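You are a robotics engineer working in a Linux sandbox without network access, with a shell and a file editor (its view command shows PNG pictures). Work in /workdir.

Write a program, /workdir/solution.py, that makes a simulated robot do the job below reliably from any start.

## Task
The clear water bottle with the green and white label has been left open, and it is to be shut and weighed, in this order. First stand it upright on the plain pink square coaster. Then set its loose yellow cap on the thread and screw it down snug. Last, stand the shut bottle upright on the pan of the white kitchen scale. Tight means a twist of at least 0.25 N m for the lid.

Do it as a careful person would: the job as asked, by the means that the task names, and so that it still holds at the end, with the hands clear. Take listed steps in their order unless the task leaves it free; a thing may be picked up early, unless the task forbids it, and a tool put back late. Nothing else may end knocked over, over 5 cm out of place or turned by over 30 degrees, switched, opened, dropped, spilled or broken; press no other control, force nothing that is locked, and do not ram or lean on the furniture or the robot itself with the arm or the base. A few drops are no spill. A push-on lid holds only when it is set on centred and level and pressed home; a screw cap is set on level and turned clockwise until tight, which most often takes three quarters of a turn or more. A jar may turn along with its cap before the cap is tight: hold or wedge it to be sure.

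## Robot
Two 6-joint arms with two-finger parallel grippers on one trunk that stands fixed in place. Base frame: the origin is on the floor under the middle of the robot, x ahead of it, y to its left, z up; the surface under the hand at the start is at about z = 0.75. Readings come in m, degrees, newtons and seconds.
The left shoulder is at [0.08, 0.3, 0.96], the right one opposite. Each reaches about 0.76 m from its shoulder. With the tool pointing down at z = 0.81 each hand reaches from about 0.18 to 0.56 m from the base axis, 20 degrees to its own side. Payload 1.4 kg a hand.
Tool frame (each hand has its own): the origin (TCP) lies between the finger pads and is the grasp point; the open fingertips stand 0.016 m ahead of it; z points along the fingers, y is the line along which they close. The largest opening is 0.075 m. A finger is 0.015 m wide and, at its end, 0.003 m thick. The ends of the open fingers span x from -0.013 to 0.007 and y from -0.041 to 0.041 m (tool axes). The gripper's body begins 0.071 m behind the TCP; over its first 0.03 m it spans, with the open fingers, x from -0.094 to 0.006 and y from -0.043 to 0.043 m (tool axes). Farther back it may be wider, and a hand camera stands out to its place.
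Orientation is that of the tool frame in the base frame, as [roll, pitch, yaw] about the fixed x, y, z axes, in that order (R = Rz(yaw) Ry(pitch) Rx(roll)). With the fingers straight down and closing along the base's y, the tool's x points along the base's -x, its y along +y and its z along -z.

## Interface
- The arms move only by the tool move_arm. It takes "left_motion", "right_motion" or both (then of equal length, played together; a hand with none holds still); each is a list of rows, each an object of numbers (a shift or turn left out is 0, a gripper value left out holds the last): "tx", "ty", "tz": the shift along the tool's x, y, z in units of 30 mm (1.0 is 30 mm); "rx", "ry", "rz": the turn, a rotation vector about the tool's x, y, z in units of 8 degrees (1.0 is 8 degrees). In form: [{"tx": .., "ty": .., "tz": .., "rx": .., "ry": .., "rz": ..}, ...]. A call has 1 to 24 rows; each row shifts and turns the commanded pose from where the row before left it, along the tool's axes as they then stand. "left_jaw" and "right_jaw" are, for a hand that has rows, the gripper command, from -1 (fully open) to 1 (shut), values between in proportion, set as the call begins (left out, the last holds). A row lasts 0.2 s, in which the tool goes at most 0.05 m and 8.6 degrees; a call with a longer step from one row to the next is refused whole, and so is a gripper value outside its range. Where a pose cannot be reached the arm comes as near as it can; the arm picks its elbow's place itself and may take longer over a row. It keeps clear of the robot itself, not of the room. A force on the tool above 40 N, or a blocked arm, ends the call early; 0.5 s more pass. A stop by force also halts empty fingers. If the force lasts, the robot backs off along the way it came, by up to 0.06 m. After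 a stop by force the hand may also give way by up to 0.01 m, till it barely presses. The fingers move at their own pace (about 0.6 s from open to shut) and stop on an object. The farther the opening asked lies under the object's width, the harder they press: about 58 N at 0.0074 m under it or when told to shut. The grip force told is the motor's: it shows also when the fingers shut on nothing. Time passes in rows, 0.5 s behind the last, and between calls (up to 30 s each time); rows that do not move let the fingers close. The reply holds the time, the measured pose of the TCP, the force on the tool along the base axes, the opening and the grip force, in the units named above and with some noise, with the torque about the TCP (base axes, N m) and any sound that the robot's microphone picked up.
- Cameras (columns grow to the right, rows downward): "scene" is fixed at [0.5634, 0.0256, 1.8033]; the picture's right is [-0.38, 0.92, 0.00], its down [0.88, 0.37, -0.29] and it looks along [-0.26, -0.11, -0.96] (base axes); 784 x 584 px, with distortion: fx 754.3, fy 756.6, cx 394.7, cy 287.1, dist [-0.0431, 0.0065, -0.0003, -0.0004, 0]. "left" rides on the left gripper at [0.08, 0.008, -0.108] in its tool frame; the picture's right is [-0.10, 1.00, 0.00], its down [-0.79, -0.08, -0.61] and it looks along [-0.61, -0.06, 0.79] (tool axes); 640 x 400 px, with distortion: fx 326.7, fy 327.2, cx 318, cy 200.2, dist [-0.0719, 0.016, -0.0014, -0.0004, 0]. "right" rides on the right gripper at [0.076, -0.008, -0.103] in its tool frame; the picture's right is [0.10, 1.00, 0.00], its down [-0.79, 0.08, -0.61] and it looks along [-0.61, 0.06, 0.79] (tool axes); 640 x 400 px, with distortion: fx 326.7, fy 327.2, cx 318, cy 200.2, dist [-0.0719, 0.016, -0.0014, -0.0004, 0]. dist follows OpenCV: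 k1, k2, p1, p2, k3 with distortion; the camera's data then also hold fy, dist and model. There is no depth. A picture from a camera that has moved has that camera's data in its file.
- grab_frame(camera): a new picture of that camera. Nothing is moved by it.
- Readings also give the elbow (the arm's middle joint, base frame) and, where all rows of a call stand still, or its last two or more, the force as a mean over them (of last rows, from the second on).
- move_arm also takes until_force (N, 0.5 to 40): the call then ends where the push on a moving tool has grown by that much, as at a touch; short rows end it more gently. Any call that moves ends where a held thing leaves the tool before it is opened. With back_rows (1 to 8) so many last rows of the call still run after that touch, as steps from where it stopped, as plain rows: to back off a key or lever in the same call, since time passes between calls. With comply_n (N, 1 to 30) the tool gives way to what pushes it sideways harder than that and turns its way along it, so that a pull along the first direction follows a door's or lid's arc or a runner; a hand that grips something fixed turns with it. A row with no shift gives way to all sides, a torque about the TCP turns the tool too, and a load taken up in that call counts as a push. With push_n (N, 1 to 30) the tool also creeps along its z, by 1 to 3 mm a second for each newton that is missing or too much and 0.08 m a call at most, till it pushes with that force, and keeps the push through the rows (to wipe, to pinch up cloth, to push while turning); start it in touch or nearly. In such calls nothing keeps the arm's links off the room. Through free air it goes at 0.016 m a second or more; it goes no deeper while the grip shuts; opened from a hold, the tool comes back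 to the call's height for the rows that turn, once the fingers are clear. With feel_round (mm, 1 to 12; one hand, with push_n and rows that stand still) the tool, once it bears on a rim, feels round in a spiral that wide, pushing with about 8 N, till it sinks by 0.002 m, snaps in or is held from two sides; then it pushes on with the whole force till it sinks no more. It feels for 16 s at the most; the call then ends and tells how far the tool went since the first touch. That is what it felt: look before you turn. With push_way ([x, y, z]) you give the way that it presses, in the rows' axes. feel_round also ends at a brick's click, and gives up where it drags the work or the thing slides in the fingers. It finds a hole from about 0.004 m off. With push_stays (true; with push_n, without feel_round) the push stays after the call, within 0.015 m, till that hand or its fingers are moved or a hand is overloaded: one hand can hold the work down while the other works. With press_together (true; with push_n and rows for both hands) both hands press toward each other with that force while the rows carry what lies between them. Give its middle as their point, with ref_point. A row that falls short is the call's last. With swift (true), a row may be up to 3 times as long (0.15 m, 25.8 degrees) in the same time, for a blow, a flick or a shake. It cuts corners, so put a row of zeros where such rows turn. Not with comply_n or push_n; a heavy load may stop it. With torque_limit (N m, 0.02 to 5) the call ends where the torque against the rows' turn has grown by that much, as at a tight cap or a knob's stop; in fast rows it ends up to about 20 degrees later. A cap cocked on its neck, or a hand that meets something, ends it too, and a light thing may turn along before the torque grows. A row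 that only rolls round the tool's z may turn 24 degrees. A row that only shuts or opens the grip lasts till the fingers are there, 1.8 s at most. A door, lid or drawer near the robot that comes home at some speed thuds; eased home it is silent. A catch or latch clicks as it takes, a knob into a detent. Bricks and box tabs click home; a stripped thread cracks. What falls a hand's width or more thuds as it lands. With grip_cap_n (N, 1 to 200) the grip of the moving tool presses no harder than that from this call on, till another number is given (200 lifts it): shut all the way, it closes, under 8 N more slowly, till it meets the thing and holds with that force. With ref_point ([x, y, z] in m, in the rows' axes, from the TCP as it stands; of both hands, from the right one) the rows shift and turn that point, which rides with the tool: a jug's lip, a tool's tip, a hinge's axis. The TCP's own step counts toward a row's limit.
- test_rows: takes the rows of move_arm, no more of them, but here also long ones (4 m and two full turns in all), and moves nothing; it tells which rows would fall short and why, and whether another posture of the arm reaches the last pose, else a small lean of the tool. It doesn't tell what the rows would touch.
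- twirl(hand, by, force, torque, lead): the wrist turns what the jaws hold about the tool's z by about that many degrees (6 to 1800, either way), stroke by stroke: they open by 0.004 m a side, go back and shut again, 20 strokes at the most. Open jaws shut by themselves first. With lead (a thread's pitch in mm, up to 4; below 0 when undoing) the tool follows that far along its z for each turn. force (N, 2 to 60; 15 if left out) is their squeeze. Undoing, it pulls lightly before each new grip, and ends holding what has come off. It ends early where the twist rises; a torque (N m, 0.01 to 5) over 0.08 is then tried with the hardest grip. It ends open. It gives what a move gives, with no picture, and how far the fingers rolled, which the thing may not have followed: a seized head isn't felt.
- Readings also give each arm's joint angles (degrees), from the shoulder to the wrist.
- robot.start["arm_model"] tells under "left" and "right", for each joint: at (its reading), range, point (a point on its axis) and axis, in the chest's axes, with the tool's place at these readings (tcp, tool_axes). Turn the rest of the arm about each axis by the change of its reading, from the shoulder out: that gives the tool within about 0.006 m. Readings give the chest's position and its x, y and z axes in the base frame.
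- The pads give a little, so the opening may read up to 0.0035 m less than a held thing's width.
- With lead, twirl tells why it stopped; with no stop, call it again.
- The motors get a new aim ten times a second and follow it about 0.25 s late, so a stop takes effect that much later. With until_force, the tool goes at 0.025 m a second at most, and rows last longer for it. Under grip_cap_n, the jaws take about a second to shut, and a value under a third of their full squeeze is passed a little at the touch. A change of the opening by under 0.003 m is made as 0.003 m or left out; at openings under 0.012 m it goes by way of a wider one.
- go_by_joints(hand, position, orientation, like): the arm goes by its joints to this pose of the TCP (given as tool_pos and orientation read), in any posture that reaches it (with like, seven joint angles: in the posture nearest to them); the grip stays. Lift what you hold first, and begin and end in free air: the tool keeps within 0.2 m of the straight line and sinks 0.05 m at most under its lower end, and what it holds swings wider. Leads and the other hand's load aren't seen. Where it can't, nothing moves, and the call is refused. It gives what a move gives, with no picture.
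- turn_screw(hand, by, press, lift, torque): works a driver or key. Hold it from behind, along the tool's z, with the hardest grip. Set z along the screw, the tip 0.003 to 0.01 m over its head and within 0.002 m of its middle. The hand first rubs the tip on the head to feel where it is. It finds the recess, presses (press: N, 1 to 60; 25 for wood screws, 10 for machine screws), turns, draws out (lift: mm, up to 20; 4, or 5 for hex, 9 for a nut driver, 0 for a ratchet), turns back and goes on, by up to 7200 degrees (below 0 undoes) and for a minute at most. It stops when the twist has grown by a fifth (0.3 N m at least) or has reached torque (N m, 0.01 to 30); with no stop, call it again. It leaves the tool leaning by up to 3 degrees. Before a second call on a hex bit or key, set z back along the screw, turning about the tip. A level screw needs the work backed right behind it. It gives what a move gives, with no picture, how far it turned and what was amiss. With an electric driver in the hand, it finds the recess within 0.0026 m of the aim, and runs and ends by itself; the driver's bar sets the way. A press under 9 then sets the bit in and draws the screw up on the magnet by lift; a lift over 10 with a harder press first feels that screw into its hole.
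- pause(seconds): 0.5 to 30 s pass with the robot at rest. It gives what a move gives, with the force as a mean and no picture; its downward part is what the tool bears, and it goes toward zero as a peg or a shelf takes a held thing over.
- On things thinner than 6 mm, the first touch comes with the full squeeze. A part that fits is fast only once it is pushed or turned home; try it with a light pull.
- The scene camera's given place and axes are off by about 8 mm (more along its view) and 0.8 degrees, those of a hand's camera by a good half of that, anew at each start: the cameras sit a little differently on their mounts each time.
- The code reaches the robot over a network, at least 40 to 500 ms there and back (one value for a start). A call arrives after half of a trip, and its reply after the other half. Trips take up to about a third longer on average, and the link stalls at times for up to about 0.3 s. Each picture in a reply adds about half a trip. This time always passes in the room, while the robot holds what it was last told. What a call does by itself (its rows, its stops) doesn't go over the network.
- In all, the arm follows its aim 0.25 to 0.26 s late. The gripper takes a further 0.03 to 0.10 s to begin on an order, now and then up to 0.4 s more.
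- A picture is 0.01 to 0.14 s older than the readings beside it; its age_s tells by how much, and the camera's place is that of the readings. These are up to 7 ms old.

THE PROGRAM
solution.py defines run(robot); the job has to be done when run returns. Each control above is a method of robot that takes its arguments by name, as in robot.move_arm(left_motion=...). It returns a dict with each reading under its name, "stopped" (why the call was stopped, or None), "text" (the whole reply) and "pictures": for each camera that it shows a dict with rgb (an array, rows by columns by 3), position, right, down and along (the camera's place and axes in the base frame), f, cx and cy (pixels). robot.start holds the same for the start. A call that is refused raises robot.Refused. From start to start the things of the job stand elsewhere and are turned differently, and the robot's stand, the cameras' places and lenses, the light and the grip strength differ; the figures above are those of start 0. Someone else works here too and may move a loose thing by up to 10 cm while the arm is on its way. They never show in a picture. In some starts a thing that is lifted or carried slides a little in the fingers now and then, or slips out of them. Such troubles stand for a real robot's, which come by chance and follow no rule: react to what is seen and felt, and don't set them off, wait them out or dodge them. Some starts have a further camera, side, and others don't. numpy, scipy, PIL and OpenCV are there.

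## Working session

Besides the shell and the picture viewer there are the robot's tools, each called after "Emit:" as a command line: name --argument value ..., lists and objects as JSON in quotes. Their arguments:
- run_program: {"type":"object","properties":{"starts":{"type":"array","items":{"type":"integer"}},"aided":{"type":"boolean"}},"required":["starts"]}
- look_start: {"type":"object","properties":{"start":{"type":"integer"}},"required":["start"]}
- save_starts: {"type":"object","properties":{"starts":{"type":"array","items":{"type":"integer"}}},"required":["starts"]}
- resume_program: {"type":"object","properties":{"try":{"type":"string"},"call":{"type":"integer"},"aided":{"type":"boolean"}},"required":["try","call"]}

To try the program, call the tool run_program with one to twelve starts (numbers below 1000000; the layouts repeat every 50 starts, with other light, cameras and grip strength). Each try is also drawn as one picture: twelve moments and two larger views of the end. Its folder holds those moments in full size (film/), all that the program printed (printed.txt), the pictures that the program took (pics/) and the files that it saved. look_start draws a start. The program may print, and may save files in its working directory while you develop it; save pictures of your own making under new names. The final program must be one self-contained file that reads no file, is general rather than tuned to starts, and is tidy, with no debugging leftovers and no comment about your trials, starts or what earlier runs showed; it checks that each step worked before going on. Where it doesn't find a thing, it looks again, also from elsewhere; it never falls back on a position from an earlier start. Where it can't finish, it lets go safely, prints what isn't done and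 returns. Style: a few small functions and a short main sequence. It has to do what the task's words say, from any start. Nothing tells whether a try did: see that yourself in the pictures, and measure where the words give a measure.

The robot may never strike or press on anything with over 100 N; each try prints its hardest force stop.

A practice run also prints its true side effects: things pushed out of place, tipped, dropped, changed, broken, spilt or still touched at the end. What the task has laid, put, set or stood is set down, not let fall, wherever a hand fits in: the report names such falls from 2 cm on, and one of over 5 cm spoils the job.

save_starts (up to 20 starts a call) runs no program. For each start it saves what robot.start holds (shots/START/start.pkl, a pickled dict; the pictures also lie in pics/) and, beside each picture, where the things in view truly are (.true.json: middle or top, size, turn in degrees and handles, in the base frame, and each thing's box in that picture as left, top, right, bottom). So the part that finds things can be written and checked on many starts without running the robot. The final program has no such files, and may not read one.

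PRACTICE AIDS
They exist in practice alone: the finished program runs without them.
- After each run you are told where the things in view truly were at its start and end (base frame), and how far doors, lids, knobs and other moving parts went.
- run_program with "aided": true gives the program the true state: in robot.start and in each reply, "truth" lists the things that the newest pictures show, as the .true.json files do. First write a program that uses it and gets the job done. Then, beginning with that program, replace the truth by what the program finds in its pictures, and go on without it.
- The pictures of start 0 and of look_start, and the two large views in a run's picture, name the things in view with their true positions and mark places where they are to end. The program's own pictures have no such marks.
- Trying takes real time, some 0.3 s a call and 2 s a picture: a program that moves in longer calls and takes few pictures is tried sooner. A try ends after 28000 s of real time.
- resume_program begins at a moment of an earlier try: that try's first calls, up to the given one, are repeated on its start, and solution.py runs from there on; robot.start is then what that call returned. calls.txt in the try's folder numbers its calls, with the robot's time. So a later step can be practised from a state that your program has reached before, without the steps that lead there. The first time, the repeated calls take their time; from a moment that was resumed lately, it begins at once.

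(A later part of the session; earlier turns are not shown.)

```bash
cd /workdir; cat dev/src/head.py dev/src/vision.py
```

```text
"""Stand the bottle on the coaster, screw its cap on, and stand it on the scale.

The arms are soft and their readings are some degrees off, so every fine move is steered by
the hand cameras, which match the outlines of the things and measure them against each other.
"""
from collections import namedtuple
from contextlib import suppress

import cv2
import numpy as np
from scipy.spatial.transform import Rotation

TABLE, SAFE_HEIGHT, OPEN = 0.75, 1.05, 0.075
LABEL_LOW, LABEL_HIGH, BODY_RADIUS = 0.0615, 0.1108, 0.032
RING_HEIGHT, RING_RADIUS, RING_HALF = 0.199, 0.0161, 0.0018
CAP_RADIUS, CAP_HALF, CAP_ROUND = 0.0154, 0.0064, 0.0008
UP = np.array([0.0, 0.0, 1.0])
RANDOM = np.random.default_rng(0)
norm = np.linalg.norm


class Trouble(Exception):
    """A step did not come off."""


def unit(heading):
    return np.array([np.cos(np.radians(heading)), np.sin(np.radians(heading)), 0.0])


def turn(vector):
    return cv2.Rodrigues(np.asarray(vector, float))[0]


def rotvec(matrix):
    return Rotation.from_matrix(matrix).as_rotvec()


def tool_axes(heading, tilt):
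    """Fingers closing level, leaning by tilt from straight down toward heading."""
    return Rotation.from_euler("ZY", [heading, -tilt], degrees=True).as_matrix() @ np.diag([-1.0, 1.0, -1.0])


def upward(pose):
    """The axis of a matched thing, whose pose is x, y, z, yaw, lean along x, lean along y."""
    return np.r_[pose[4:], 1] / norm(np.r_[pose[4:], 1])


def first(choices, what):
    for choice in choices:
        return choice
    raise Trouble(f"no posture reaches {what}")


def fanned(step, widest):
    """0, step, -step, 2 step, ..."""
    return np.array(sorted(range(widest, -widest - 1, -step), key=abs))


# Outlines: each shape lists groups of (colour channel, probes inside an edge, probes outside it).

def arc(radius, z, start, end, count):
    angles = np.radians(np.linspace(start, end, count))
    return np.c_[radius * np.cos(angles), radius * np.sin(angles), z + 0 * angles]


def across(points, sine):
    """Outward directions at points of a level circle, square to a view that looks down by that sine."""
    normals = points[:, :1] * [sine, 0, -np.sqrt(1 - sine ** 2)] + points * [0, abs(sine), 0]
    return normals / norm(normals, axis=1)[:, None]


def cap_shape(width, sine, channel="yellow"):
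    low = -np.sign(sine) * CAP_HALF
    near, far = arc(CAP_RADIUS, low, -80, 80, 12), arc(CAP_RADIUS - CAP_ROUND, -low, 100, 260, 12)
    flip = [1, 1, 1] if sine > 0 else [-1, 1, -1]
    edges = [(points, across(points, sine) * flip) for points in (near, far)]
    edges += [(np.linspace([0, s * CAP_RADIUS, -0.8 * CAP_HALF], [0, s * CAP_RADIUS, 0.6 * CAP_HALF], 6), np.array([0, s, 0])) for s in (-1, 1)]
    return [(channel, points - width * out, points + width * out) for points, out in edges]


def shaded_cap_shape(width, sine):
    """In the hand's shadow the cap turns brown, but it still lacks blue."""
    return cap_shape(width, sine, "amber")


def cap_top_shape(width, sine):
    """The cap without its lower edge, which merges with the ring once it is on the bottle."""
    return shaded_cap_shape(width, sine)[1:]


def cap_skirt_shape(width, sine):
    """The lower edge of the cap and the foot of its sides, which the finger before it does not hide."""
    edge, inset = arc(CAP_RADIUS, -CAP_HALF, -80, 50, 10), min(width, 0.002)
    side = lambda radius, top: np.linspace([0, radius, -0.8 * CAP_HALF], [0, radius, top * CAP_HALF], 6)
    sides = [("amber", side(s * (RING_RADIUS - inset), top), side(s * (RING_RADIUS + width), top)) for s, top in ((-1, 0.3), (1, -0.2))]
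    return sides + [("yellow", edge + inset * UP, edge - width * UP)]


def ring_shape(width, sine):
    """The yellow ring under the neck: the lower edge of its near side, and its two ends."""
    band = arc(RING_RADIUS, 0, -75, 75, 11)
    ends = np.vstack([arc(RING_RADIUS, 0, -105, -75, 3), arc(RING_RADIUS, 0, 75, 105, 3)])
    wide, inset = np.sign(ends) * [0, 1, 0], min(width, 0.0015)
    return [("amber", band - (RING_HALF - inset) * UP, band - (RING_HALF + width) * UP), ("amber", ends - inset * wide, ends + width * wide)]


def mouth_shape(width, sine):
    """The ring as it shows from above, around the open neck."""
    band = arc(0.015, 0, 0, 345, 24)
    return [("yellow", band, band + (width + 0.0015) * across(band, sine)), ("yellow", band, 0.3 * band)]


def flanks(width, low, high):
    """Probes inside and outside both sides of the bottle's body."""
    side = lambda radius: np.linspace([0.003, radius, low], [0.003, radius, high], 5)
    return [np.vstack([side(radius), side(-radius)]) for radius in (BODY_RADIUS - width, BODY_RADIUS + width)]


def label_shape(width, sine):
    """The green band at the foot of the label and the line at its top, which show even in the hand's shadow."""
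    edge, line = arc(BODY_RADIUS, 0, -70, 70, 12), arc(BODY_RADIUS, LABEL_HIGH - LABEL_LOW, -70, 70, 12)
    beside = (max(width, 0.002) + 0.001) * UP
    return [("ink", edge + min(width, 0.003) * UP, edge - width * UP), ("green", *flanks(width, 0.0015, 0.004)),
            ("ink", np.vstack([line, line]), np.vstack([line - beside, line + beside]))]


def bottle_shape(width, sine):
    """The label and the ring under the neck, about the label's foot."""
    rise = (RING_HEIGHT - LABEL_LOW) * UP
    ring = [(channel, inner + rise, outer + rise) for channel, inner, outer in ring_shape(width, sine)]
    return label_shape(width, sine) + ring


def box_edges(half_x, half_y, corner, width):
    along = np.linspace(-1, 1, 7)[:, None]
    edges = [(s * half_x * np.eye(3)[0] + along * [0, half_y - corner, 0], s * np.eye(3)[0]) for s in (-1, 1)]
    edges += [(s * half_y * np.eye(3)[1] + along * [half_x - corner, 0, 0], s * np.eye(3)[1]) for s in (-1, 1)]
    return [("pale", points - width * out, points + width * out) for points, out in edges]


def coaster_shape(width, sine):
    return box_edges(0.045, 0.045, 0.008, width)


def scale_shape(width, sine):
    """The outline of the white top and the dark button at the display's end, about the middle of the pan."""
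    button, pan = np.array([-0.086, -0.055, 0]), np.array([0.018, 0, 0])
    groups = box_edges(0.11, 0.085, 0.025, width) + [("dark", button + arc(0.006, 0, 0, 315, 8), button + arc(0.016, 0, 0, 315, 8))]
    return [(channel, inner - pan, outer - pan) for channel, inner, outer in groups]


def finger_shape(width, sine):
    """Inner and outer edge of each open fingertip, in the tool's axes."""
    groups = []
    for s in (-1, 1):
        inner = np.linspace([0.002, s * 0.0378, 0.016], [-0.009, s * 0.0378, 0.016], 8)
        outer = np.linspace([0.007, s * 0.0412, 0.01], [0.007, s * 0.0441, -0.007], 8)
        out = np.array([0, s * width, 0])
        groups += [("dark", inner + out, inner - out), ("dark", outer - out, outer + out)]
    return groups


Thing = namedtuple("Thing", "name shape is_round height probe least_score")
BOTTLE = Thing("bottle", bottle_shape, True, TABLE + LABEL_LOW, 0.006, 0.24)
LABEL = Thing("label", label_shape, True, TABLE + LABEL_LOW, 0.004, 0.3)
RING = Thing("neck", ring_shape, True, TABLE + RING_HEIGHT, 0.003, 0.28)
MOUTH = Thing("mouth", mouth_shape, True, None, 0.003, 0.28)
CAP = Thing("cap", cap_shape, True, TABLE + CAP_HALF, 0.006, 0.35)
CAP_NEAR = Thing("cap at the fingers", shaded_cap_shape, True, None, 0.006, 0.4)
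CAP_TOP = Thing("cap on the bottle", cap_top_shape, True, None, 0.004, 0.48)
CAP_SKIRT = Thing("cap in the hand", cap_skirt_shape, True, None, 0.003, 0.3)
COASTER = Thing("coaster", coaster_shape, False, TABLE + 0.002, 0.01, 0.25)
SCALE = Thing("scale", scale_shape, False, TABLE + 0.018, 0.016, 0.25)
FINGERS = Thing("fingertips", finger_shape, False, 0.0, 0.004, 0.35)


class View:
    """A picture as colour contrasts, in which outlines are matched."""

    def __init__(self, picture, position, axes):
        K = np.array([[picture["f"], 0, picture["cx"]], [0, picture.get("fy", picture["f"]), picture["cy"]], [0, 0, 1]])
        r, g, b = cv2.split(cv2.undistort(np.float32(picture["rgb"]), K, np.array(picture.get("dist", [0] * 5), float)))
        total = r + g + b + 60
        self.channels = {"yellow": (g - b - np.maximum(0.7 * (r - g), 2.5 * (g - r))) / total / 0.11,
                         "amber": (np.minimum(g, r) - b) / (g + b + 20) / 0.2,
                         "green": (g - r) / total / 0.1,
                         "pale": np.minimum(np.minimum(r, g), b) / (np.maximum(np.maximum(r, g), b) + 100) / 0.15,
                         "dark": -np.log(total) / 0.6}
        self.channels["ink"] = self.channels["green"] + 0.5 * self.channels["dark"]
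        self.position, self.project, self.focal = position, K @ axes, picture["f"]

    def blurred(self, channel, blur):
        if (channel, blur) not in self.channels:
            self.channels[channel, blur] = cv2.GaussianBlur(self.channels[channel], (0, 0), blur)
        return self.channels[channel, blur]

    def score(self, thing, poses, width):
        """How well the outline fits at each pose; round things are turned to face the camera."""
        rays = poses[:, :3] - self.position
        yaw = np.arctan2(-rays[:, 1], -rays[:, 0]) if thing.is_round else poses[:, 3]
        up = np.c_[poses[:, 4:], np.ones(len(poses))]
        up /= norm(up, axis=1)[:, None]
        side = np.cross(up, np.c_[np.cos(yaw), np.sin(yaw), 0 * yaw])
        side /= norm(side, axis=1)[:, None]
        frames = np.float32(self.project @ np.stack([np.cross(side, up), side, up, rays], axis=2))
        middle = rays.mean(axis=0)
        blur = round(max(0.8, 0.45 * width * self.focal / norm(middle)) * 3) / 3
        marks = []
        for channel, inner, outer in thing.shape(width, -middle[2] / norm(middle)):
            points = np.float32(np.c_[np.vstack([inner, outer]), np.ones(2 * len(inner))])
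            u, v, depth = (frames.reshape(-1, 4) @ points.T).reshape(len(poses), 3, -1).transpose(1, 0, 2)
            depth = np.maximum(depth, 1e-3)
            values = cv2.remap(self.blurred(channel, blur), u / depth, v / depth, cv2.INTER_LINEAR, borderValue=np.nan)
            contrast = np.nan_to_num(np.subtract(*np.hsplit(values, 2)))
            marks.append((contrast / (0.6 + np.abs(contrast))).mean(axis=1))
        return 0.6 * np.mean(marks, axis=0) + 0.4 * np.min(marks, axis=0)

    def refine(self, thing, pose, spread, bounds, probe):
        """Cross-entropy search around a pose, with ever finer probes."""
        finest = 2 * norm(pose[:3] - self.position) / self.focal
        poses = pose + spread * RANDOM.normal(size=(400, 6))
        for width in np.r_[np.geomspace(max(0.8 * probe, finest), finest, 10), [finest] * 10]:
            poses = np.clip(poses, *bounds)
            best = poses[np.argsort(-self.score(thing, poses, width))[:50]]
            pose = best.mean(axis=0)
            poses = pose + RANDOM.normal(size=(400, 50)) @ (best - pose) / 5.5
        return self.score(thing, pose[None], finest)[0], pose

    def search(self, thing, centre, reach, bounds, probe):
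        """Refine the few most promising of many random poses."""
        poses = np.clip(centre + RANDOM.uniform(-1, 1, (60000, 6)) * reach, *bounds)
        scores = np.concatenate([self.score(thing, part, probe) for part in np.split(poses, 6)])
        spread = np.minimum(reach / [3, 3, 3, 3, 1, 1], [probe] * 3 + [0.15, 8 * probe, 8 * probe])
        for _ in range(3):
            pose = poses[scores.argmax()]
            scores[norm(poses[:, :3] - pose[:3], axis=1) < reach[0] / 8] = -1
            yield self.refine(thing, pose, spread, bounds, probe)

    def match(self, thing, centre, reach, lean):
        """Score and pose of the best fit within reach of the centre and leaning by no more than lean."""
        centre, reach = np.r_[centre, 0, 0, 0], np.r_[reach * np.ones(3), 2 * np.pi * (thing in (COASTER, SCALE)), lean, lean]
        bounds = centre - reach, centre + reach
        fits = list(self.search(thing, centre, reach * [1, 1, 1, 0.5, 0.3, 0.3], bounds, thing.probe))
        pose = max(fits, key=lambda fit: fit[0])[1]
        fits += self.search(thing, pose, np.minimum(reach, [0.015, 0.015, 0.01, 0.1, 0.08, 0.08]), bounds, thing.probe / 2.5)
        return max(fits, key=lambda fit: fit[0])

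    def find(self, thing, centre, reach, lean=0.15):
        score, pose = self.match(thing, centre, reach, lean)
        if score < thing.least_score:
            raise Trouble(f"the {thing.name} is not where it was expected")
        return pose
```

```bash
cd /workdir; cat dev/src/motion.py
```

```text
def camera_axes(picture):
    return np.array([picture["right"], picture["down"], picture["along"]])


class Arm:
    """One arm with its gripper and camera. Its joint angles are the motors' plus offsets learnt from pictures."""

    JOINTS = [0, 1, 3, 4, 5, 6]
    STIFFNESS = np.array([80, 80, 80, 12.5, 11, 11])
    FRICTION = np.radians([0.25, 0.6, 0.55, 0.5, 0.4, 0.25])
    DOUBT = np.radians([0.3, 0.8, 0.6, 1.5, 1.5, 2.5])
    SPARE = np.radians([5, 5, 15, 5, 6, 5])
    RUN_UP = np.radians([1.2, -2, -1.5, 1.5, 2, 2])

    def __init__(self, robot, side, readings):
        self.robot, self.side, self.readings = robot, side, readings
        self.inward = 1 if side == "right" else -1
        model, chest = robot.start["arm_model"][side], np.array(robot.start["chest position"])
        self.q = self.zero = np.radians(model["at"])[self.JOINTS]
        self.limits = np.radians(model["range"])[self.JOINTS].T
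        self.points = np.array(model["point"])[self.JOINTS] + chest
        self.axes = np.array([axis / norm(axis) for axis in np.array(model["axis"])[self.JOINTS]])
        self.tool = np.array(model["tcp"]) + chest, Rotation.from_matrix(np.array(model["tool_axes"]).T).as_matrix()
        self.offsets, self.lead, self.load = np.zeros(6), np.zeros(6), 0.0
        self.sent = p, R = self.reading()
        picture = robot.start["pictures"][side]
        self.mount = (picture["position"] - p) @ R, camera_axes(picture) @ R
        self.lens, self.lens_score = self.mount[0], FINGERS.least_score

    def forward(self, q):
        """Position, axes and Jacobian of the tool."""
        R, shift, points, axes = np.eye(3), np.zeros(3), [], []
        for axis, point, angle in zip(self.axes, self.points, q - self.zero):
            points.append(R @ point + shift)
            axes.append(R @ axis)
            step = turn(axis * angle)
            R, shift = R @ step, shift + R @ (point - step @ point)
        p = R @ self.tool[0] + shift
        return p, R @ self.tool[1], np.hstack([np.cross(axes, p - points), axes]).T

    def solve(self, p, R, margin=0.0):
        """Joint angles for a pose, or None where it is out of reach."""
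        q, weight = self.q, np.array([1, 1, 1, 0.2, 0.2, 0.2])
        for _ in range(30):
            at, axes, J = self.forward(q)
            error, J = weight * np.r_[p - at, rotvec(R @ axes.T)], weight[:, None] * J
            if norm(error) < 5e-5:
                room = np.minimum(q - self.offsets - self.limits[0], self.limits[1] - q + self.offsets)
                return q if all(room > margin * self.SPARE) else None
            step = np.linalg.solve(J.T @ J + 1e-4 * np.eye(6), J.T @ error)
            q = q + step * min(1, 0.4 / np.abs(step).max())
            q[2] = max(q[2], 0.05)
        return None

    def reaches(self, p, R, margin=1.0):
        return self.solve(p, R, margin) is not None

    def read(self, name):
        return np.array(self.readings[f"{self.side}_{name}"])

    def reading(self):
        return self.read("tool_pos"), Rotation.from_euler("xyz", self.read("orientation"), degrees=True).as_matrix()

    def corrected(self, p, R):
        (p1, R1, _), (p0, R0, _) = self.forward(self.q), self.forward(self.q - self.offsets)
        return p + p1 - p0, R1 @ R0.T @ R

    def pose(self):
        return self.corrected(*self.reading())

    def aim(self):
        return self.forward(self.q)[:2]

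    def heading(self):
        return np.degrees(np.arctan2(*self.aim()[1][:2, 1] * [-1, 1]))

    def heading_to(self, point):
        return np.degrees(np.arctan2(*(point - self.points[0])[1::-1]))

    def line(self, p, R, speed):
        """Joint angles along an eased straight line, or along a joint move where the line leaves the reach."""
        p0, R0 = self.aim()
        spin = rotvec(R @ R0.T)
        count = int(max(norm(p - p0), 0.3 * norm(spin)) / speed / 0.2) + 2
        shares = 0.5 - 0.5 * np.cos(np.pi * np.arange(1, count + 1) / count)
        path = [self.solve(p0 + share * (p - p0), turn(share * spin) @ R0) for share in shares]
        if path[-1] is None:
            raise Trouble(f"the {self.side} hand does not reach {p.round(2)}")
        if any(q is None for q in path):
            return [self.q + share * (path[-1] - self.q) for share in shares]
        return path

    def rows_to(self, q):
        """Rows that bring the joints to q, leading them by their friction and by their sag under the load."""
        self.lead = np.clip(self.lead + 4 * (q - self.q), -self.FRICTION, self.FRICTION)
        self.q = q
        p, R, _ = self.forward(q - self.offsets + self.lead + self.load * self.forward(q)[2][2] / self.STIFFNESS)
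        shift, spin = (p - self.sent[0]) @ self.sent[1], rotvec(self.sent[1].T @ R)
        self.sent = p, R
        parts = int(max(norm(shift) / 0.048, np.degrees(norm(spin)) / 8.4)) + 1
        steps = [np.r_[turn(-spin * i / parts) @ shift / 0.03, np.degrees(spin) / 8] / parts for i in range(parts)]
        return [dict(zip(("tx", "ty", "tz", "rx", "ry", "rz"), step.tolist())) for step in steps]

    def send(self, rows, more=False, **options):
        self.readings.update(self.robot.move_arm(**{f"{self.side}_motion": rows}, **options))
        if self.readings["stopped"] or "short by" in self.readings["text"]:
            shortfall = norm(self.sent[0] - self.reading()[0])
            self.q = np.radians(self.read("joint angles"))[self.JOINTS] + self.offsets
            self.sent, self.lead = self.reading(), np.zeros(6)
            if self.readings["stopped"] or shortfall > 0.02 or more:
                raise Trouble(f"the {self.side} arm was stopped: {self.readings['stopped'] or 'it fell short'}")

    def play(self, path):
        rows = [row for q in path for row in self.rows_to(q)]
        for first_row in range(0, len(rows), 24):
            self.send(rows[first_row:first_row + 24], more=first_row + 24 < len(rows))

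    def move(self, p, R=None, speed=0.12):
        self.play(self.line(p, self.aim()[1] if R is None else R, speed))

    def move_toward(self, p, tilt, speed):
        """Go as far as the arm reaches toward a place and a tilt."""
        (p0, R0), R = self.aim(), self.aim()[1] if tilt is None else tool_axes(self.heading(), tilt)
        poses = ((p0 + share * (p - p0), turn(share * rotvec(R @ R0.T)) @ R0) for share in np.linspace(1, 0, 9))
        self.move(*next((pose for pose in poses if self.reaches(*pose, 0.1)), (p0, R0)), speed)

    def nudge(self, shift):
        """A fine shift, by way of a rise and a new descent, so that friction holds each joint back alike every time."""
        p, R = self.aim()
        q = self.line(p + shift, R, 1.0)[-1]
        self.play([q + share * self.RUN_UP for share in (0.5, 1, 1, 0.9, 0.65, 0.35, 0.1, 0)])

    def swing(self, pivot, angle):
        """Turn the hand about the upright through the pivot."""
        p, R = self.aim()
        spins = [turn(np.radians(part) * UP) for part in np.linspace(0, angle, int(abs(angle) / 6) + 2)[1:]]
        path = [self.solve(pivot + spin @ (p - pivot), spin @ R) for spin in spins]
        self.play([q for q in path if q is not None] or [self.q])

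    def overhead(self, p, heading):
        """A pose clear of all that stands on the table, over p or drawn back from it."""
        poses = ((np.r_[p[:2], SAFE_HEIGHT] - back * unit(self.heading_to(p)), tool_axes(heading, tilt))
                 for back in np.arange(0, 0.3, 0.015) for tilt in (35, 48, 25))
        return first((pose for pose in poses if self.reaches(*pose)), "the air over the table")

    def travel(self, p, heading, tilt, speed=0.25):
        if self.aim()[0][2] < SAFE_HEIGHT - 0.04:
            self.move(*self.overhead(self.aim()[0], self.heading()), speed)
        if p[2] < SAFE_HEIGHT - 0.04:
            self.move(*self.overhead(p, heading), speed)
        self.move(p, tool_axes(heading, tilt), speed)

    def park(self):
        """Go out of the way, and give the pose anew so that the robot's command is the one kept here."""
        self.travel(np.array([0.26, -0.5 * self.inward, 1.04]), -10 * self.inward, 27)
        self.sent = p, R = self.forward(self.q - self.offsets)[:2]
        angles = Rotation.from_matrix(R).as_euler("xyz", degrees=True)
        self.readings.update(self.robot.go_by_joints(hand=self.side, position=p.tolist(), orientation=angles.tolist()))

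    def grip(self, gap, force=25):
        """Set the opening, and tell the one reached."""
        self.send([{"tx": 0.0}] * (2 if gap else 7), grip_cap_n=force, **{f"{self.side}_jaw": 1 - 2 * gap / OPEN})
        return self.read("finger_gap")

    def picture(self):
        return self.robot.grab_frame(camera=self.side)["pictures"][self.side]

    def look(self):
        picture = self.picture()
        R = camera_axes(picture).T @ self.mount[1]
        p, R = self.corrected(picture["position"] - R @ self.mount[0], R)
        return View(picture, p + R @ self.lens, self.mount[1] @ R.T)

    def sight(self, thing, guess, reach):
        """Where a thing is. Its height is known and it stands level, so what it shows otherwise is the joints' error."""
        view = self.look()
        pose = view.find(thing, guess, [reach, reach, min(0.04, 0.7 * reach)], 0.14)
        p, _, J = self.forward(self.q)
        shifts = J[:3] + np.cross(J[3:].T, pose[:3] - p).T
        along = (pose[:3] - view.position) * [1, 1, 0] / norm((pose[:3] - view.position)[:2])
        noise = np.array([0.003, 0.01 if thing is BOTTLE else 0.1])
        effects = np.array([shifts[2], along @ J[3:]]) * self.DOUBT / noise[:, None]
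        errors = np.array([guess[2] - pose[2], along @ np.cross(upward(pose), UP)]) / noise
        change = self.DOUBT * (effects.T @ np.linalg.solve(effects @ effects.T + np.eye(2), errors))
        self.offsets, self.q = self.offsets + change, self.q + change
        return np.r_[(pose[:3] + shifts @ change)[:2], guess[2]]

    def find_lens(self):
        """The camera's true place on the hand follows from where it shows the open fingertips."""
        score, pose = View(self.picture(), *self.mount).match(FINGERS, np.zeros(3), 0.018, 0.0)
        if score > self.lens_score:
            self.lens, self.lens_score = self.mount[0] - pose[:3], score
```

```bash
cd /workdir; cat dev/src/task.py
```

```text
BOTTLE_WEIGHT, CARRY_HEIGHT, CARRY_SAG = 4.9, 0.022, 0.005
LABEL_TO_GRIP, LABEL_TO_HOLD, LABEL_TO_RING = 0.043 * UP, 0.024 * UP, (RING_HEIGHT - LABEL_LOW) * UP
CAP_HOVER, CAP_SEATED, CAP_LOOSE, TIGHT = 0.027, 0.015, 0.05, 0.45
LEVEL, SURE = np.array([1, 1, 0]), 0.5


class Job:
    """The two arms, and what is known so far. The bottle's place is the middle of its label's foot."""

    def __init__(self, robot):
        readings = dict(robot.start)
        self.robot, self.left, self.right = robot, Arm(robot, "left", readings), Arm(robot, "right", readings)
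        self.places, self.bottle, self.misled = {}, None, False
        self.cap_grip, self.capped, self.steps_done = None, False, 0


# Looking for things

def fixed_view(job, camera="scene"):
    picture = job.robot.grab_frame(camera=camera)["pictures"][camera]
    return View(picture, np.array(picture["position"]), camera_axes(picture))


def views(job, fixed):
    """Views from one place after another, each with the doubt about its height."""
    for camera in sorted(set(job.robot.start["pictures"]) - {"left", "right"}) if fixed else ():
        yield fixed_view(job, camera), 0.0
    for arm in (job.right, job.left):
        for heading in arm.inward * np.array([30, 52, 8]):
            arm.travel(np.r_[arm.points[0][:2], 1.06] + 0.26 * unit(heading), heading, 33)
            view = arm.look()
            arm.park()
            yield view, 0.04


def survey(job, thing, middle=(0.5, 0), reach=(0.3, 0.48)):
    """Roughly where a thing is, looking from elsewhere as long as it is in doubt."""
    best, place = thing.least_score, None
    for view, doubt in views(job, thing is not BOTTLE):
        score, pose = view.match(thing, np.r_[middle, thing.height], np.r_[reach, doubt], 3 * doubt)
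        if score > best:
            best, place = score, np.r_[pose[:2], thing.height]
        if best > (0.3 if thing is BOTTLE else SURE):
            break
    if place is None:
        raise Trouble(f"the {thing.name} is nowhere to be seen")
    return place


def follow(job, view, target):
    """Whether the target shows where it was, or clearly near by, which is then noted as its place."""
    for reach, least in ((0.008, target.least_score), (0.13, SURE)):
        score, pose = view.match(target, job.places[target], reach * LEVEL, 0.0)
        if score > least:
            if reach > 0.1:
                job.places[target] = pose[:3]
            return True
    return False


def find_target(job, target):
    if target not in job.places:
        job.places[target] = survey(job, target)
    elif not follow(job, fixed_view(job), target):
        job.places[target] = survey(job, target, job.places[target][:2], (0.13, 0.13))
    return job.places[target]


def bottle_from_above(job, view, guess, reach):
    """The bottle's place as its cap shows it or, while it is open, its ring; None if that does not show."""
    for thing, rise in [(CAP, 0.009)] * job.capped + [(MOUTH, 0.002)]:
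        score, pose = view.match(thing, guess + LABEL_TO_RING + rise * UP, reach * LEVEL, 0.0)
        if score > thing.least_score:
            return np.r_[pose[:2], guess[2]]
    return None


def find_bottle(job, target):
    """Where the bottle stands, on the target or else on the table: as the scene camera shows it, unless that has misled."""
    on_target, bottle = job.places[target] + LABEL_LOW * UP, None
    if not job.misled:
        view = fixed_view(job)
        for guess, reach in ((on_target, 0.04), (job.bottle, 0.12), (np.array([0.57, -0.03, BOTTLE.height]), 0.29)):
            if bottle is None and guess is not None:
                bottle = bottle_from_above(job, view, guess, reach)
    if bottle is None:
        bottle = survey(job, BOTTLE)
    job.misled = False
    job.bottle = np.r_[bottle[:2], BOTTLE.height]
    return np.r_[bottle[:2], on_target[2]] if norm((bottle - on_target) * LEVEL) < 0.07 else job.bottle


def stand_off(arm, point, height, backs, headings, tilts):
    """The first posture in reach that faces a point from some way back."""
    spots = ((np.r_[point[:2], height] - back * unit(heading), heading, tilt) for back in backs for heading in headings for tilt in tilts)
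    return first((spot for spot in spots if arm.reaches(spot[0], tool_axes(*spot[1:]))), "a place to look from")


# The bottle

def side_poses(arm, point, tilts=(76, 82, 87)):
    """Headings and tilts with which the hand can come at the bottle, take it and lift it, the best first."""
    point = np.r_[point[:2], BOTTLE.height] + LABEL_TO_GRIP
    for margin, beyond in ((1.0, 0.01), (0.3, -0.008)):
        for tilt in tilts if beyond > 0 else tilts[::-1]:
            for heading in arm.heading_to(point) + arm.inward * fanned(5, 70):
                shifts = 0.05 * UP + beyond * unit(heading), -0.06 * unit(heading)
                if all(arm.reaches(point + shift, tool_axes(heading, tilt), margin) for shift in shifts):
                    yield heading, tilt


def side_pose(*where):
    return first(side_poses(*where), "the bottle from the side")


def face_bottle(arm, bottle):
    """Look at the bottle from above, then from low down with all of it in view, and tell where it is."""
    headings = side_pose(arm, bottle)[0] + arm.inward * fanned(10, 40)
    for height, nearest, tilts in ((1.04, 0.17, (22, 29, 36)), (bottle[2] + 0.125, 0.12, (50,))):
        arm.travel(*stand_off(arm, bottle, height, nearest + np.arange(0, 0.2, 0.02), headings, tilts))
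        guess, bottle = bottle, arm.sight(BOTTLE, bottle, 0.12)
    if norm(bottle - guess) > 0.045:
        raise Trouble("the bottle has been moved")
    return bottle


def grasp_bottle(arm, bottle, rise):
    heading, tilt = side_pose(arm, bottle)
    R = tool_axes(heading, tilt)
    arm.move(bottle + rise - 0.06 * unit(heading), R)
    bottle = arm.sight(LABEL, bottle, 0.03)
    for back in (0.03, 0.0):
        spots = (bottle + rise - (back + short) * unit(heading) for short in np.arange(0, 0.011, 0.002))
        arm.move(first((p for p in spots if arm.reaches(p + 0.04 * UP + 0.002 * unit(heading), R, 0)), "the bottle"), R, 0.06)
        bottle = arm.look().find(LABEL, bottle, [0.012, 0.012, 0.005], 0.12)[:3]
    if not 0.055 < arm.grip(0.0) < 0.068:
        raise Trouble("the fingers missed the bottle")
    return tilt


def label_in_hand(arm):
    return arm.look().find(LABEL, arm.pose()[0] - LABEL_TO_GRIP - 0.01 * UP, [0.015, 0.015, 0.025], 0.14)[:3]


def carry(job, arm, target, tilt):
    """Take the held bottle to just over the target, in stages that make up for slides in the fingers and for a moved target."""
    height, shift = target.height + CARRY_HEIGHT + LABEL_LOW, np.zeros(3)
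    label = label_in_hand(arm)
    arm.load = BOTTLE_WEIGHT
    arm.move(arm.aim()[0] + (height + CARRY_SAG - label[2]) * UP, speed=0.04)
    for _ in range(10):
        label, view = label_in_hand(arm) - CARRY_SAG * UP, fixed_view(job)
        seen = bottle_from_above(job, view, label + shift, 0.05)
        shift = shift if seen is None else seen - label
        job.bottle = np.r_[(label + shift)[:2], BOTTLE.height]
        follow(job, view, target)
        way = (job.places[target] - label - shift) * LEVEL
        print("WAY", way[:2] * 1e3, "shift", shift[:2] * 1e3, "true", true_miss(target))
        if norm(way) < 0.005:
            break
        p = arm.pose()[0] + way * min(1, 0.11 / norm(way)) + (height - label[2]) * UP
        arm.move(p, tool_axes(side_pose(arm, p, (tilt,))[0] if norm(way) > 0.02 else arm.heading(), tilt), 0.06)
    return label_in_hand(arm)[2] - LABEL_LOW - target.height


def set_down(arm, drop):
    """Lower the bottle, then stop bearing its weight till the hand sinks no more."""
    arm.move(arm.aim()[0] - drop * UP, speed=0.025)
    arm.load = 0.0
    for _ in range(5):
        p = arm.pose()[0]
        arm.move(p)
        if p[2] - arm.pose()[0][2] < 0.004:
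            return


def back_off(arm):
    away = -unit(arm.heading())
    arm.grip(OPEN)
    arm.move_toward(arm.pose()[0] + 0.06 * away, None, 0.05)
    arm.move_toward(arm.aim()[0] + 0.06 * UP + 0.04 * away, 55, 0.12)


def stand_on(job, target, tolerance):
    """Move the bottle till it is seen standing in the middle of the target, and tell where it stands."""
    for attempt in range(4):
        place, bottle = find_target(job, target), find_bottle(job, target)
        print("MISS", (place - bottle)[:2] * 1e3, true_miss(target))
        if norm((place - bottle) * LEVEL) < tolerance * (1 + attempt / 4):
            return bottle
        arm = first((arm for arm in (job.right, job.left) if all(any(side_poses(arm, point)) for point in (bottle, place))), "the bottle")
        job.misled = True
        bottle = face_bottle(arm, bottle)
        job.misled = False
        tilt = grasp_bottle(arm, bottle, LABEL_TO_GRIP)
        set_down(arm, carry(job, arm, target, tilt))
        back_off(arm)
        arm.park()
    raise Trouble(f"the bottle is not in the middle of the {target.name}")


# The cap

def hand_at_cap(cap, heading, tilt, depth=0.004):
    """The pose in which the lowest corners of the fingertips lie this deep under the cap's middle."""
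    R = tool_axes(heading, tilt)
    return cap - 0.002 * unit(heading) - depth * UP - R @ [0.007, 0, 0.016], R


def plan_stroke(arm, neck, limit):
    """The first heading, the tilt and the angle of the longest clockwise stroke in reach that begins under the limit."""
    plans, shifts = [], (0.01 * UP, 0.04 * UP + 0.008 * unit(arm.heading_to(neck)))
    for tilt in (30, 35, 40, 45, 50):
        headings = [heading for heading in arm.heading_to(neck) + np.arange(-45, 46, 5) if heading < limit
                    and all(arm.reaches(*hand_at_cap(neck + shift, heading, tilt), 0.7) for shift in shifts)]
        if len(headings) > 3:
            plans.append((min(round(np.ptp(headings)), 40), -tilt, max(headings), min(np.ptp(headings), 60)))
    _, tilt, heading, angle = first(sorted(plans, reverse=True), "the neck")
    return heading, -tilt, angle


def cap_in_hand(arm, view):
    p, R = arm.pose()
    return view.find(CAP_NEAR, p + R @ [0.002, 0, 0.013], 0.012, 0.05)[:3]


def pick_cap(job, arm, cap, bottle, tilt):
    """Take the cap with the fingers leaning as they will over the bottle, so that it stays level."""
    def clearance(heading):
        return min(norm((cap + along * unit(heading) - bottle)[:2]) for along in np.linspace(-0.25, 0.04, 15))

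    headings = [h for h in arm.heading_to(cap) + fanned(10, 60) if arm.reaches(*hand_at_cap(cap, h, tilt))]
    heading = first(sorted(headings, key=lambda h: -min(clearance(h), 0.1)), "the cap")
    arm.travel(cap + 0.11 * UP - 0.04 * unit(heading), heading, 25)
    seen = arm.look().find(CAP, cap, [0.12, 0.12, 0.025], 0.05)[:3]
    if norm((seen - cap)[:2]) > 0.045:
        raise Trouble("the cap has been moved")
    arm.grip(0.058)
    for rise in (0.025, 0.008):
        arm.move(*hand_at_cap(seen + rise * UP, heading, tilt), 0.06)
        seen = arm.look().find(CAP_NEAR, seen, 0.02, 0.05)[:3]
    arm.move(arm.aim()[0] + hand_at_cap(seen, heading, tilt)[0] - arm.pose()[0], speed=0.02)
    if not 0.026 < arm.grip(0.0) < 0.035:
        raise Trouble("the fingers missed the cap")
    job.cap_grip, job.capped = (arm.aim()[0], heading, tilt), True
    arm.move(arm.aim()[0] + 0.015 * UP, speed=0.03)
    slip = hand_at_cap(cap_in_hand(arm, arm.look()), heading, tilt)[0] - arm.pose()[0]
    print("NOTE slip", turn([0, 0, -np.radians(heading)]) @ slip * 1e3, arm.read("finger_gap") * 1e3)
    if norm(slip) > 0.007:
        raise Trouble("the cap sits badly in the fingers")


def cap_to_ring(arm, watcher, bottle, neck):
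    """From the held cap to the ring on the neck. Each of the two cameras tells the part across its line of sight."""
    view, side = arm.look(), watcher.look()
    cap, ring = cap_in_hand(arm, view), view.find(RING, neck, [0.008, 0.008, 0.0025], 0.03)[:3]
    body = side.find(BOTTLE, bottle, 0.015, 0.06)
    skirt = body[:3] + (LABEL_TO_RING[2] + CAP_HOVER) * upward(body)
    for reach in (0.018, [0.002, 0.002, 0.007]):
        skirt = side.find(CAP_SKIRT, skirt, reach, 0.0)[:3]
        over = body[:3] + (skirt - body[:3])[2] * upward(body)
        ways = np.cross(UP, [cap - view.position, skirt - side.position])
        level = np.linalg.solve(ways[:, :2], [ways[0] @ (ring - cap), ways[1] @ (over - skirt)])
        skirt[:2] = over[:2] - level
    offset = np.r_[level, (body[:3] + LABEL_TO_RING - skirt)[2]]
    M = turn([0, 0, -np.radians(arm.heading())])
    print("OFFSET left", M @ (ring - cap) * 1e3, "both", M @ offset * 1e3, "true", true_offset(arm))
    return offset


def seat_cap(arm, watcher, bottle, neck, heading, tilt):
    """Centre the cap over the neck and lower it. If it stays on the rim, try a little farther and a little nearer."""
    arm.travel(hand_at_cap(neck + (CAP_HOVER + 0.008) * UP, heading, tilt)[0], heading, tilt, 0.12)
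    neck = arm.look().find(RING, neck, [0.015, 0.015, 0.008], 0.03)[:3]
    for farther in (0, 0.0017, -0.0017, 0, 0.003, -0.003):
        for attempt in range(10):
            error = cap_to_ring(arm, watcher, bottle, neck) + CAP_HOVER * UP + farther * unit(heading)
            if norm(error[:2]) < 0.001 + 0.0001 * attempt and abs(error[2]) < 0.004:
                break
            arm.nudge(error * (1 if norm(error) > 0.006 else 0.75))
        drop = (CAP_HOVER - error[2] - CAP_SEATED + 0.002) * UP
        arm.move(arm.aim()[0] - drop, speed=0.012)
        offset = cap_to_ring(arm, watcher, bottle, neck)
        if norm(offset[:2]) < 0.003 and -offset[2] < CAP_SEATED + 0.003:
            return
        arm.nudge(drop)
    raise Trouble("the cap does not go onto the neck")


def take_hold(arm, cap, heading, tilt, force):
    """Centre the open fingers on the cap that sits on the bottle, shut them, and tell where the cap is."""
    for _ in range(6):
        seen = arm.look().find(CAP_TOP, cap, [0.015, 0.015, 0.007], 0.02)[:3]
        cap = seen if norm(seen - cap) > 0.005 else (seen + cap) / 2
        error = hand_at_cap(cap, heading, tilt, 0.003)[0] - arm.pose()[0]
        print("REGRIP", error * 1e3)
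        if norm(error[:2]) < 0.0025 and abs(error[2]) < 0.0016:
            break
        arm.nudge(error)
    if not 0.026 < arm.grip(0.0, force) < 0.035:
        raise Trouble("the fingers missed the cap on the bottle")
    return cap


def screw_down(arm, cap, heading, tilt, angle):
    """Turn the cap clockwise, stroke by stroke, till the twist on the hand shows that it is tight."""
    steps = int(angle / 10)
    for turned in np.arange(0, 900, angle):
        cap = take_hold(arm, cap, heading, tilt, 25 if turned < 450 else 35)
        pivot = cap + arm.aim()[0] - arm.pose()[0]
        for _ in range(steps):
            arm.swing(pivot, -angle / steps)
            if arm.read("torque")[2] > TIGHT:
                return
        arm.grip(CAP_LOOSE)
        arm.swing(pivot, angle)
    raise Trouble("the cap does not come tight")


def shut_bottle(job, bottle):
    holder, turner = job.right, job.left
    limit = side_pose(holder, bottle)[0] - 50
    heading, tilt, _ = plan_stroke(turner, bottle + LABEL_TO_RING, limit)
    turner.travel(*stand_off(turner, bottle, 1.06 - 0.003 * tilt, (0.1, 0.08, 0.13), heading + fanned(10, 40), (tilt,)))
    neck = turner.sight(BOTTLE, bottle, 0.07) + LABEL_TO_RING
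    heading, tilt, angle = plan_stroke(turner, neck, limit)
    print("PLAN", limit + 50, heading, tilt, angle)
    job.capped = job.capped and bool(turner.look().match(CAP_TOP, neck + 0.012 * UP, [0.008, 0.008, 0.005], 0.03)[0] > SURE)
    turner.park()
    cap = None if job.capped else survey(job, CAP)
    bottle = face_bottle(holder, bottle)
    if job.capped:
        turner.grip(CAP_LOOSE)
        turner.travel(hand_at_cap(neck + CAP_HOVER * UP, heading, tilt)[0], heading, tilt)
    else:
        pick_cap(job, turner, cap, bottle, tilt)
        seat_cap(turner, holder, bottle, neck, heading, tilt)
        job.cap_grip = None
        turner.grip(CAP_LOOSE)
    grasp_bottle(holder, bottle, LABEL_TO_HOLD)
    screw_down(turner, neck + CAP_SEATED * UP, heading, tilt, angle)
    turner.grip(OPEN)
    turner.park()
    back_off(holder)
    holder.park()


def let_go(job):
    """Put down what the hands still hold, and draw them back."""
    for arm in (job.left, job.right):
        gap = arm.read("finger_gap")
        if job.cap_grip and arm is job.left and gap > 0.026:
            if norm(arm.aim()[0] - job.cap_grip[0]) > 0.03:
                arm.travel(job.cap_grip[0] + 0.02 * UP, *job.cap_grip[1:], 0.12)
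            arm.move(job.cap_grip[0], speed=0.02)
            job.capped = False
        if arm.load and gap > 0.055:
            set_down(arm, 0.02)
        job.cap_grip, arm.load = None, 0.0
        if arm.aim()[1][2, 2] > -0.45:
            back_off(arm)
        arm.grip(OPEN)
        arm.park()


def work(job):
    if job.steps_done < 2:
        job.steps_done = 0
        bottle = stand_on(job, COASTER, 0.012)
        job.steps_done = 1
        shut_bottle(job, bottle)
        job.steps_done = 2
    stand_on(job, SCALE, 0.025)


def run(robot):
    job = Job(robot)
    job.left.find_lens()
    job.right.find_lens()
    for _ in range(RETRIES):
        try:
            let_go(job)
            return work(job)
        except (Trouble, robot.Refused) as trouble:
            print(f"Trouble: {trouble}")
    with suppress(Trouble, robot.Refused):
        let_go(job)
    steps = "stand the bottle on the coaster", "screw the cap on", "stand the bottle on the scale"
    print("Not done:", ", ".join(steps[job.steps_done:]))
```

Emit:
resume_program --try "027_start37" --call 25 --aided true

```text
start 37: the program ran to its end; ended at 48 s after 14 calls; force stops 0; side effects: bottle is still touched; picture: runs/028_start37/film.png
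truly, at the start (base frame, m): water bottle middle [0.457, 0.095, 0.856], turned -154.0 degrees; pink pulp coaster middle [0.332, 0.196, 0.751], turned 30.0 degrees; kitchen scale pan top [0.448, -0.075, 0.768], turned -90.0 degrees; lid middle [0.43, 0.395, 0.756], turned -90.0 degrees; pink cards in an open sleeve middle [0.37, -0.45, 0.751], turned -90.0 degrees; kitchen scale tare button middle [0.344, -0.13, 0.769], slid to -0.0 (shut 0.0, open 0.002); sponge middle [0.6, 0.215, 0.766]; rough cream art board middle [0.605, 0.36, 0.751], turned -88.0 degrees; kitchen scale middle [0.43, -0.075, 0.759], turned -90.0 degrees; blue wave gift box lid middle [0.59, -0.49, 0.779], turned -88.0 degrees; blue wave gift box middle [0.59, -0.49, 0.77], turned -88.0 degrees; blank art board middle [0.61, 0.51, 0.751], turned -92.0 degrees; rinsing bowl middle [0.78, 0.23, 0.784], turned -90.0 degrees; dish of rice paste middle [0.78, 0.39, 0.761], turned -90.0 degrees; blank art board middle [0.61, 0.66, 0.751], turned -87.0 degrees
truly, at the end (base frame, m): water bottle middle [0.43, 0.067, 0.865], turned -154.0 degrees; pink pulp coaster middle [0.332, 0.196, 0.751], turned 30.0 degrees; kitchen scale pan top [0.448, -0.075, 0.768], turned -90.0 degrees; kitchen scale middle [0.43, -0.075, 0.759], turned -90.0 degrees; sponge middle [0.6, 0.215, 0.766]; kitchen scale tare button middle [0.344, -0.13, 0.769], slid to -0.0 (shut 0.0, open 0.002); lid middle [0.43, 0.395, 0.756], turned -90.0 degrees; rough cream art board middle [0.605, 0.36, 0.751], turned -88.0 degrees; rinsing bowl middle [0.78, 0.23, 0.784], turned -90.0 degrees
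truly, parts that move: kitchen scale tare button slides from 0 (shut) to 2 (open) mm: -0 at the start, -0 to -0 on the way, -0 at the end
0 [0.4563, 0.0997, 0.8699] 0.06 -3.8 [0.457, 0.094, 0.857] None
1 [0.4543, 0.0972, 0.8706] 0.06 -5.2 [0.455, 0.092, 0.857] None
2 [0.4512, 0.094, 0.8714] 0.06 -6.6 [0.451, 0.088, 0.858] None
3 [0.4523, 0.0941, 0.892] 0.0584 1.3 [0.441, 0.078, 0.857] None
4 [0.4501, 0.0913, 0.8926] 0.0584 -3.4 [0.438, 0.075, 0.857] None
5 [0.446, 0.0871, 0.8926] 0.0584 -3.8 [0.433, 0.07, 0.858] None
6 [0.443, 0.0849, 0.8992] 0.0584 -7.5 [0.43, 0.067, 0.865] None
```

```bash
cd /workdir; sed -n 18,34p runs/027_start37/calls.txt | cut -c1-200; cat dev/src/debug.py
```

```text
18 25.5 s move_arm
19 25.6 s grab_frame
20 27.5 s move_arm
21 27.6 s grab_frame
22 29.4 s move_arm
23 29.6 s grab_frame
24 32.9 s move_arm
25 33.0 s grab_frame
26 35.8 s move_arm
27 36.8 s move_arm
28 37.9 s move_arm
29 38.7 s go_by_joints
30 40.1 s move_arm
31 42.2 s move_arm
32 44.4 s move_arm
33 45.4 s move_arm
34 46.9 s move_arm


import pickle,sys,traceback
np.set_printoptions(precision=1,suppress=True,linewidth=200)
LOG=[];IMS=[];STATE={'T':{}};MOVES=[]
NAMES={'mouth':'water bottle','cap at the fingers':'lid','cap':'lid','cap on the bottle':'lid','cap in the hand':'lid','bottle':'water bottle','label':'water bottle','neck':'water bottle','coaster':'pink pulp coaster','scale':'kitchen scale pan'}
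def true_offset(arm):
    T=STATE['T']
    if 'lid' in T and 'water bottle' in T: return turn([0,0,-np.radians(arm.heading())])@(np.array(T['water bottle']['centre'])+.0925*UP-T['lid']['centre'])*1e3,T['lid']['tilt'],T['water bottle']['tilt']
def _wrap():
    vi,vm,snd,run0=View.__init__,View.match,Arm.send,run
    def init(self,picture,*a):
        vi(self,picture,*a);self.pic=picture;self.args=a;self.cam=STATE.get('cam','')
    def match(self,thing,centre,reach,lean):
        s,pose=vm(self,thing,centre,reach,lean);T=STATE['T'];t=T.get(NAMES.get(thing.name));fn=sys._getframe(1)
        while fn.f_code.co_name in('find','sight','match'): fn=fn.f_back
        err=''
        if t:
            c=np.array(t.get('centre') or t['top'],float)+UP*{'bottle':-.045,'label':-.045,'neck':.0925,'mouth':.0945}.get(thing.name,0);err=f"err{(pose[:3]-c)*1e3} tilt {t.get('tilt')}"
        print(f"{len(LOG):3d} {self.cam[:2]} {fn.f_code.co_name} {thing.name} {s:.2f} d{(pose[:3]-centre)*1e3} lean{np.degrees(pose[4:])} {err}")
        pic=dict(self.pic);pic['png']=cv2.imencode('.png',pic.pop('rgb'))[1]
        LOG.append(dict(pic=pic,args=self.args,cam=self.cam,fn=fn.f_code.co_name,thing=thing.name,centre=centre,reach=reach,lean=lean,score=s,pose=pose,T=dict(T),rd=STATE.get('rd')))
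        IMS.append(draw(self,thing,pose,f"{len(LOG)-1} {self.cam[:2]} {thing.name} {s:.2f}",160))
        return s,pose
    def send(self,rows,**o):
        try: snd(self,rows,**o)
        finally:
            STATE['rd']={k:v for k,v in self.readings.items() if k not in('pictures','arm_model','truth')}
            for t in self.readings.get('truth',[]): STATE['T'][t['name']]=t
            qm=None
            MOVES.append(dict(side=self.side,q=self.q,qm=qm,lead=self.lead,load=self.load,J=self.forward(self.q)[2],rd=STATE['rd'],o=o,T=dict(STATE['T']),fn=[f.name for f in traceback.extract_stack()[-6:-1]]))
            if self.load or 'grip_cap_n' in o or MOVES[-1]['fn'][-2]=='swing': print('    ',self.side[0],'t%.0f'%self.readings['time_s'],'lag',(self.pose()[0]-self.aim()[0])*1e3,np.degrees(rotvec(self.pose()[1]@self.aim()[1].T)),'gap %.1f'%(self.read('finger_gap')*1e3),'tz',self.read('torque')[2],[(n[:3],STATE['T'][n]['centre'][2],STATE['T'][n].get('tilt'),STATE['T'][n].get('yaw')) for n in('water bottle','lid') if n in STATE['T']])
            extra=[l for l in self.readings['text'].split('\n') if any(w in l.lower() for w in('sound','heard','thud','click','crack','short'))]
            if extra: print('TEXT',extra)
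    class Proxy:
        def __init__(s,r): s.r=r
        def __getattr__(s,n): return getattr(s.r,n)
        def grab_frame(s,camera):
            d=s.r.grab_frame(camera=camera);STATE['cam']=camera
            for t in d.get('truth',[]): STATE['T'][t['name']]=t
            return d
    def run1(robot):
        for t in robot.start.get('truth',[]): STATE['T'][t['name']]=t
        try: run0(Proxy(robot))
        except Exception: print(traceback.format_exc()[-700:])
        pickle.dump(dict(log=LOG,moves=MOVES),open('log.pkl','wb'));sheet(IMS,10,'fits.png');print(' '*TAIL+'.')
    View.__init__,View.match,Arm.send=init,match,send
    return run1
TAIL=2100
run=_wrap()
RETRIES=3
def true_miss(target):
    T=STATE['T'];t=T.get(NAMES[target.name])
    if t and 'water bottle' in T: return (np.array(t.get('centre') or t['top'])-T['water bottle']['centre'])[:2]*1e3
```

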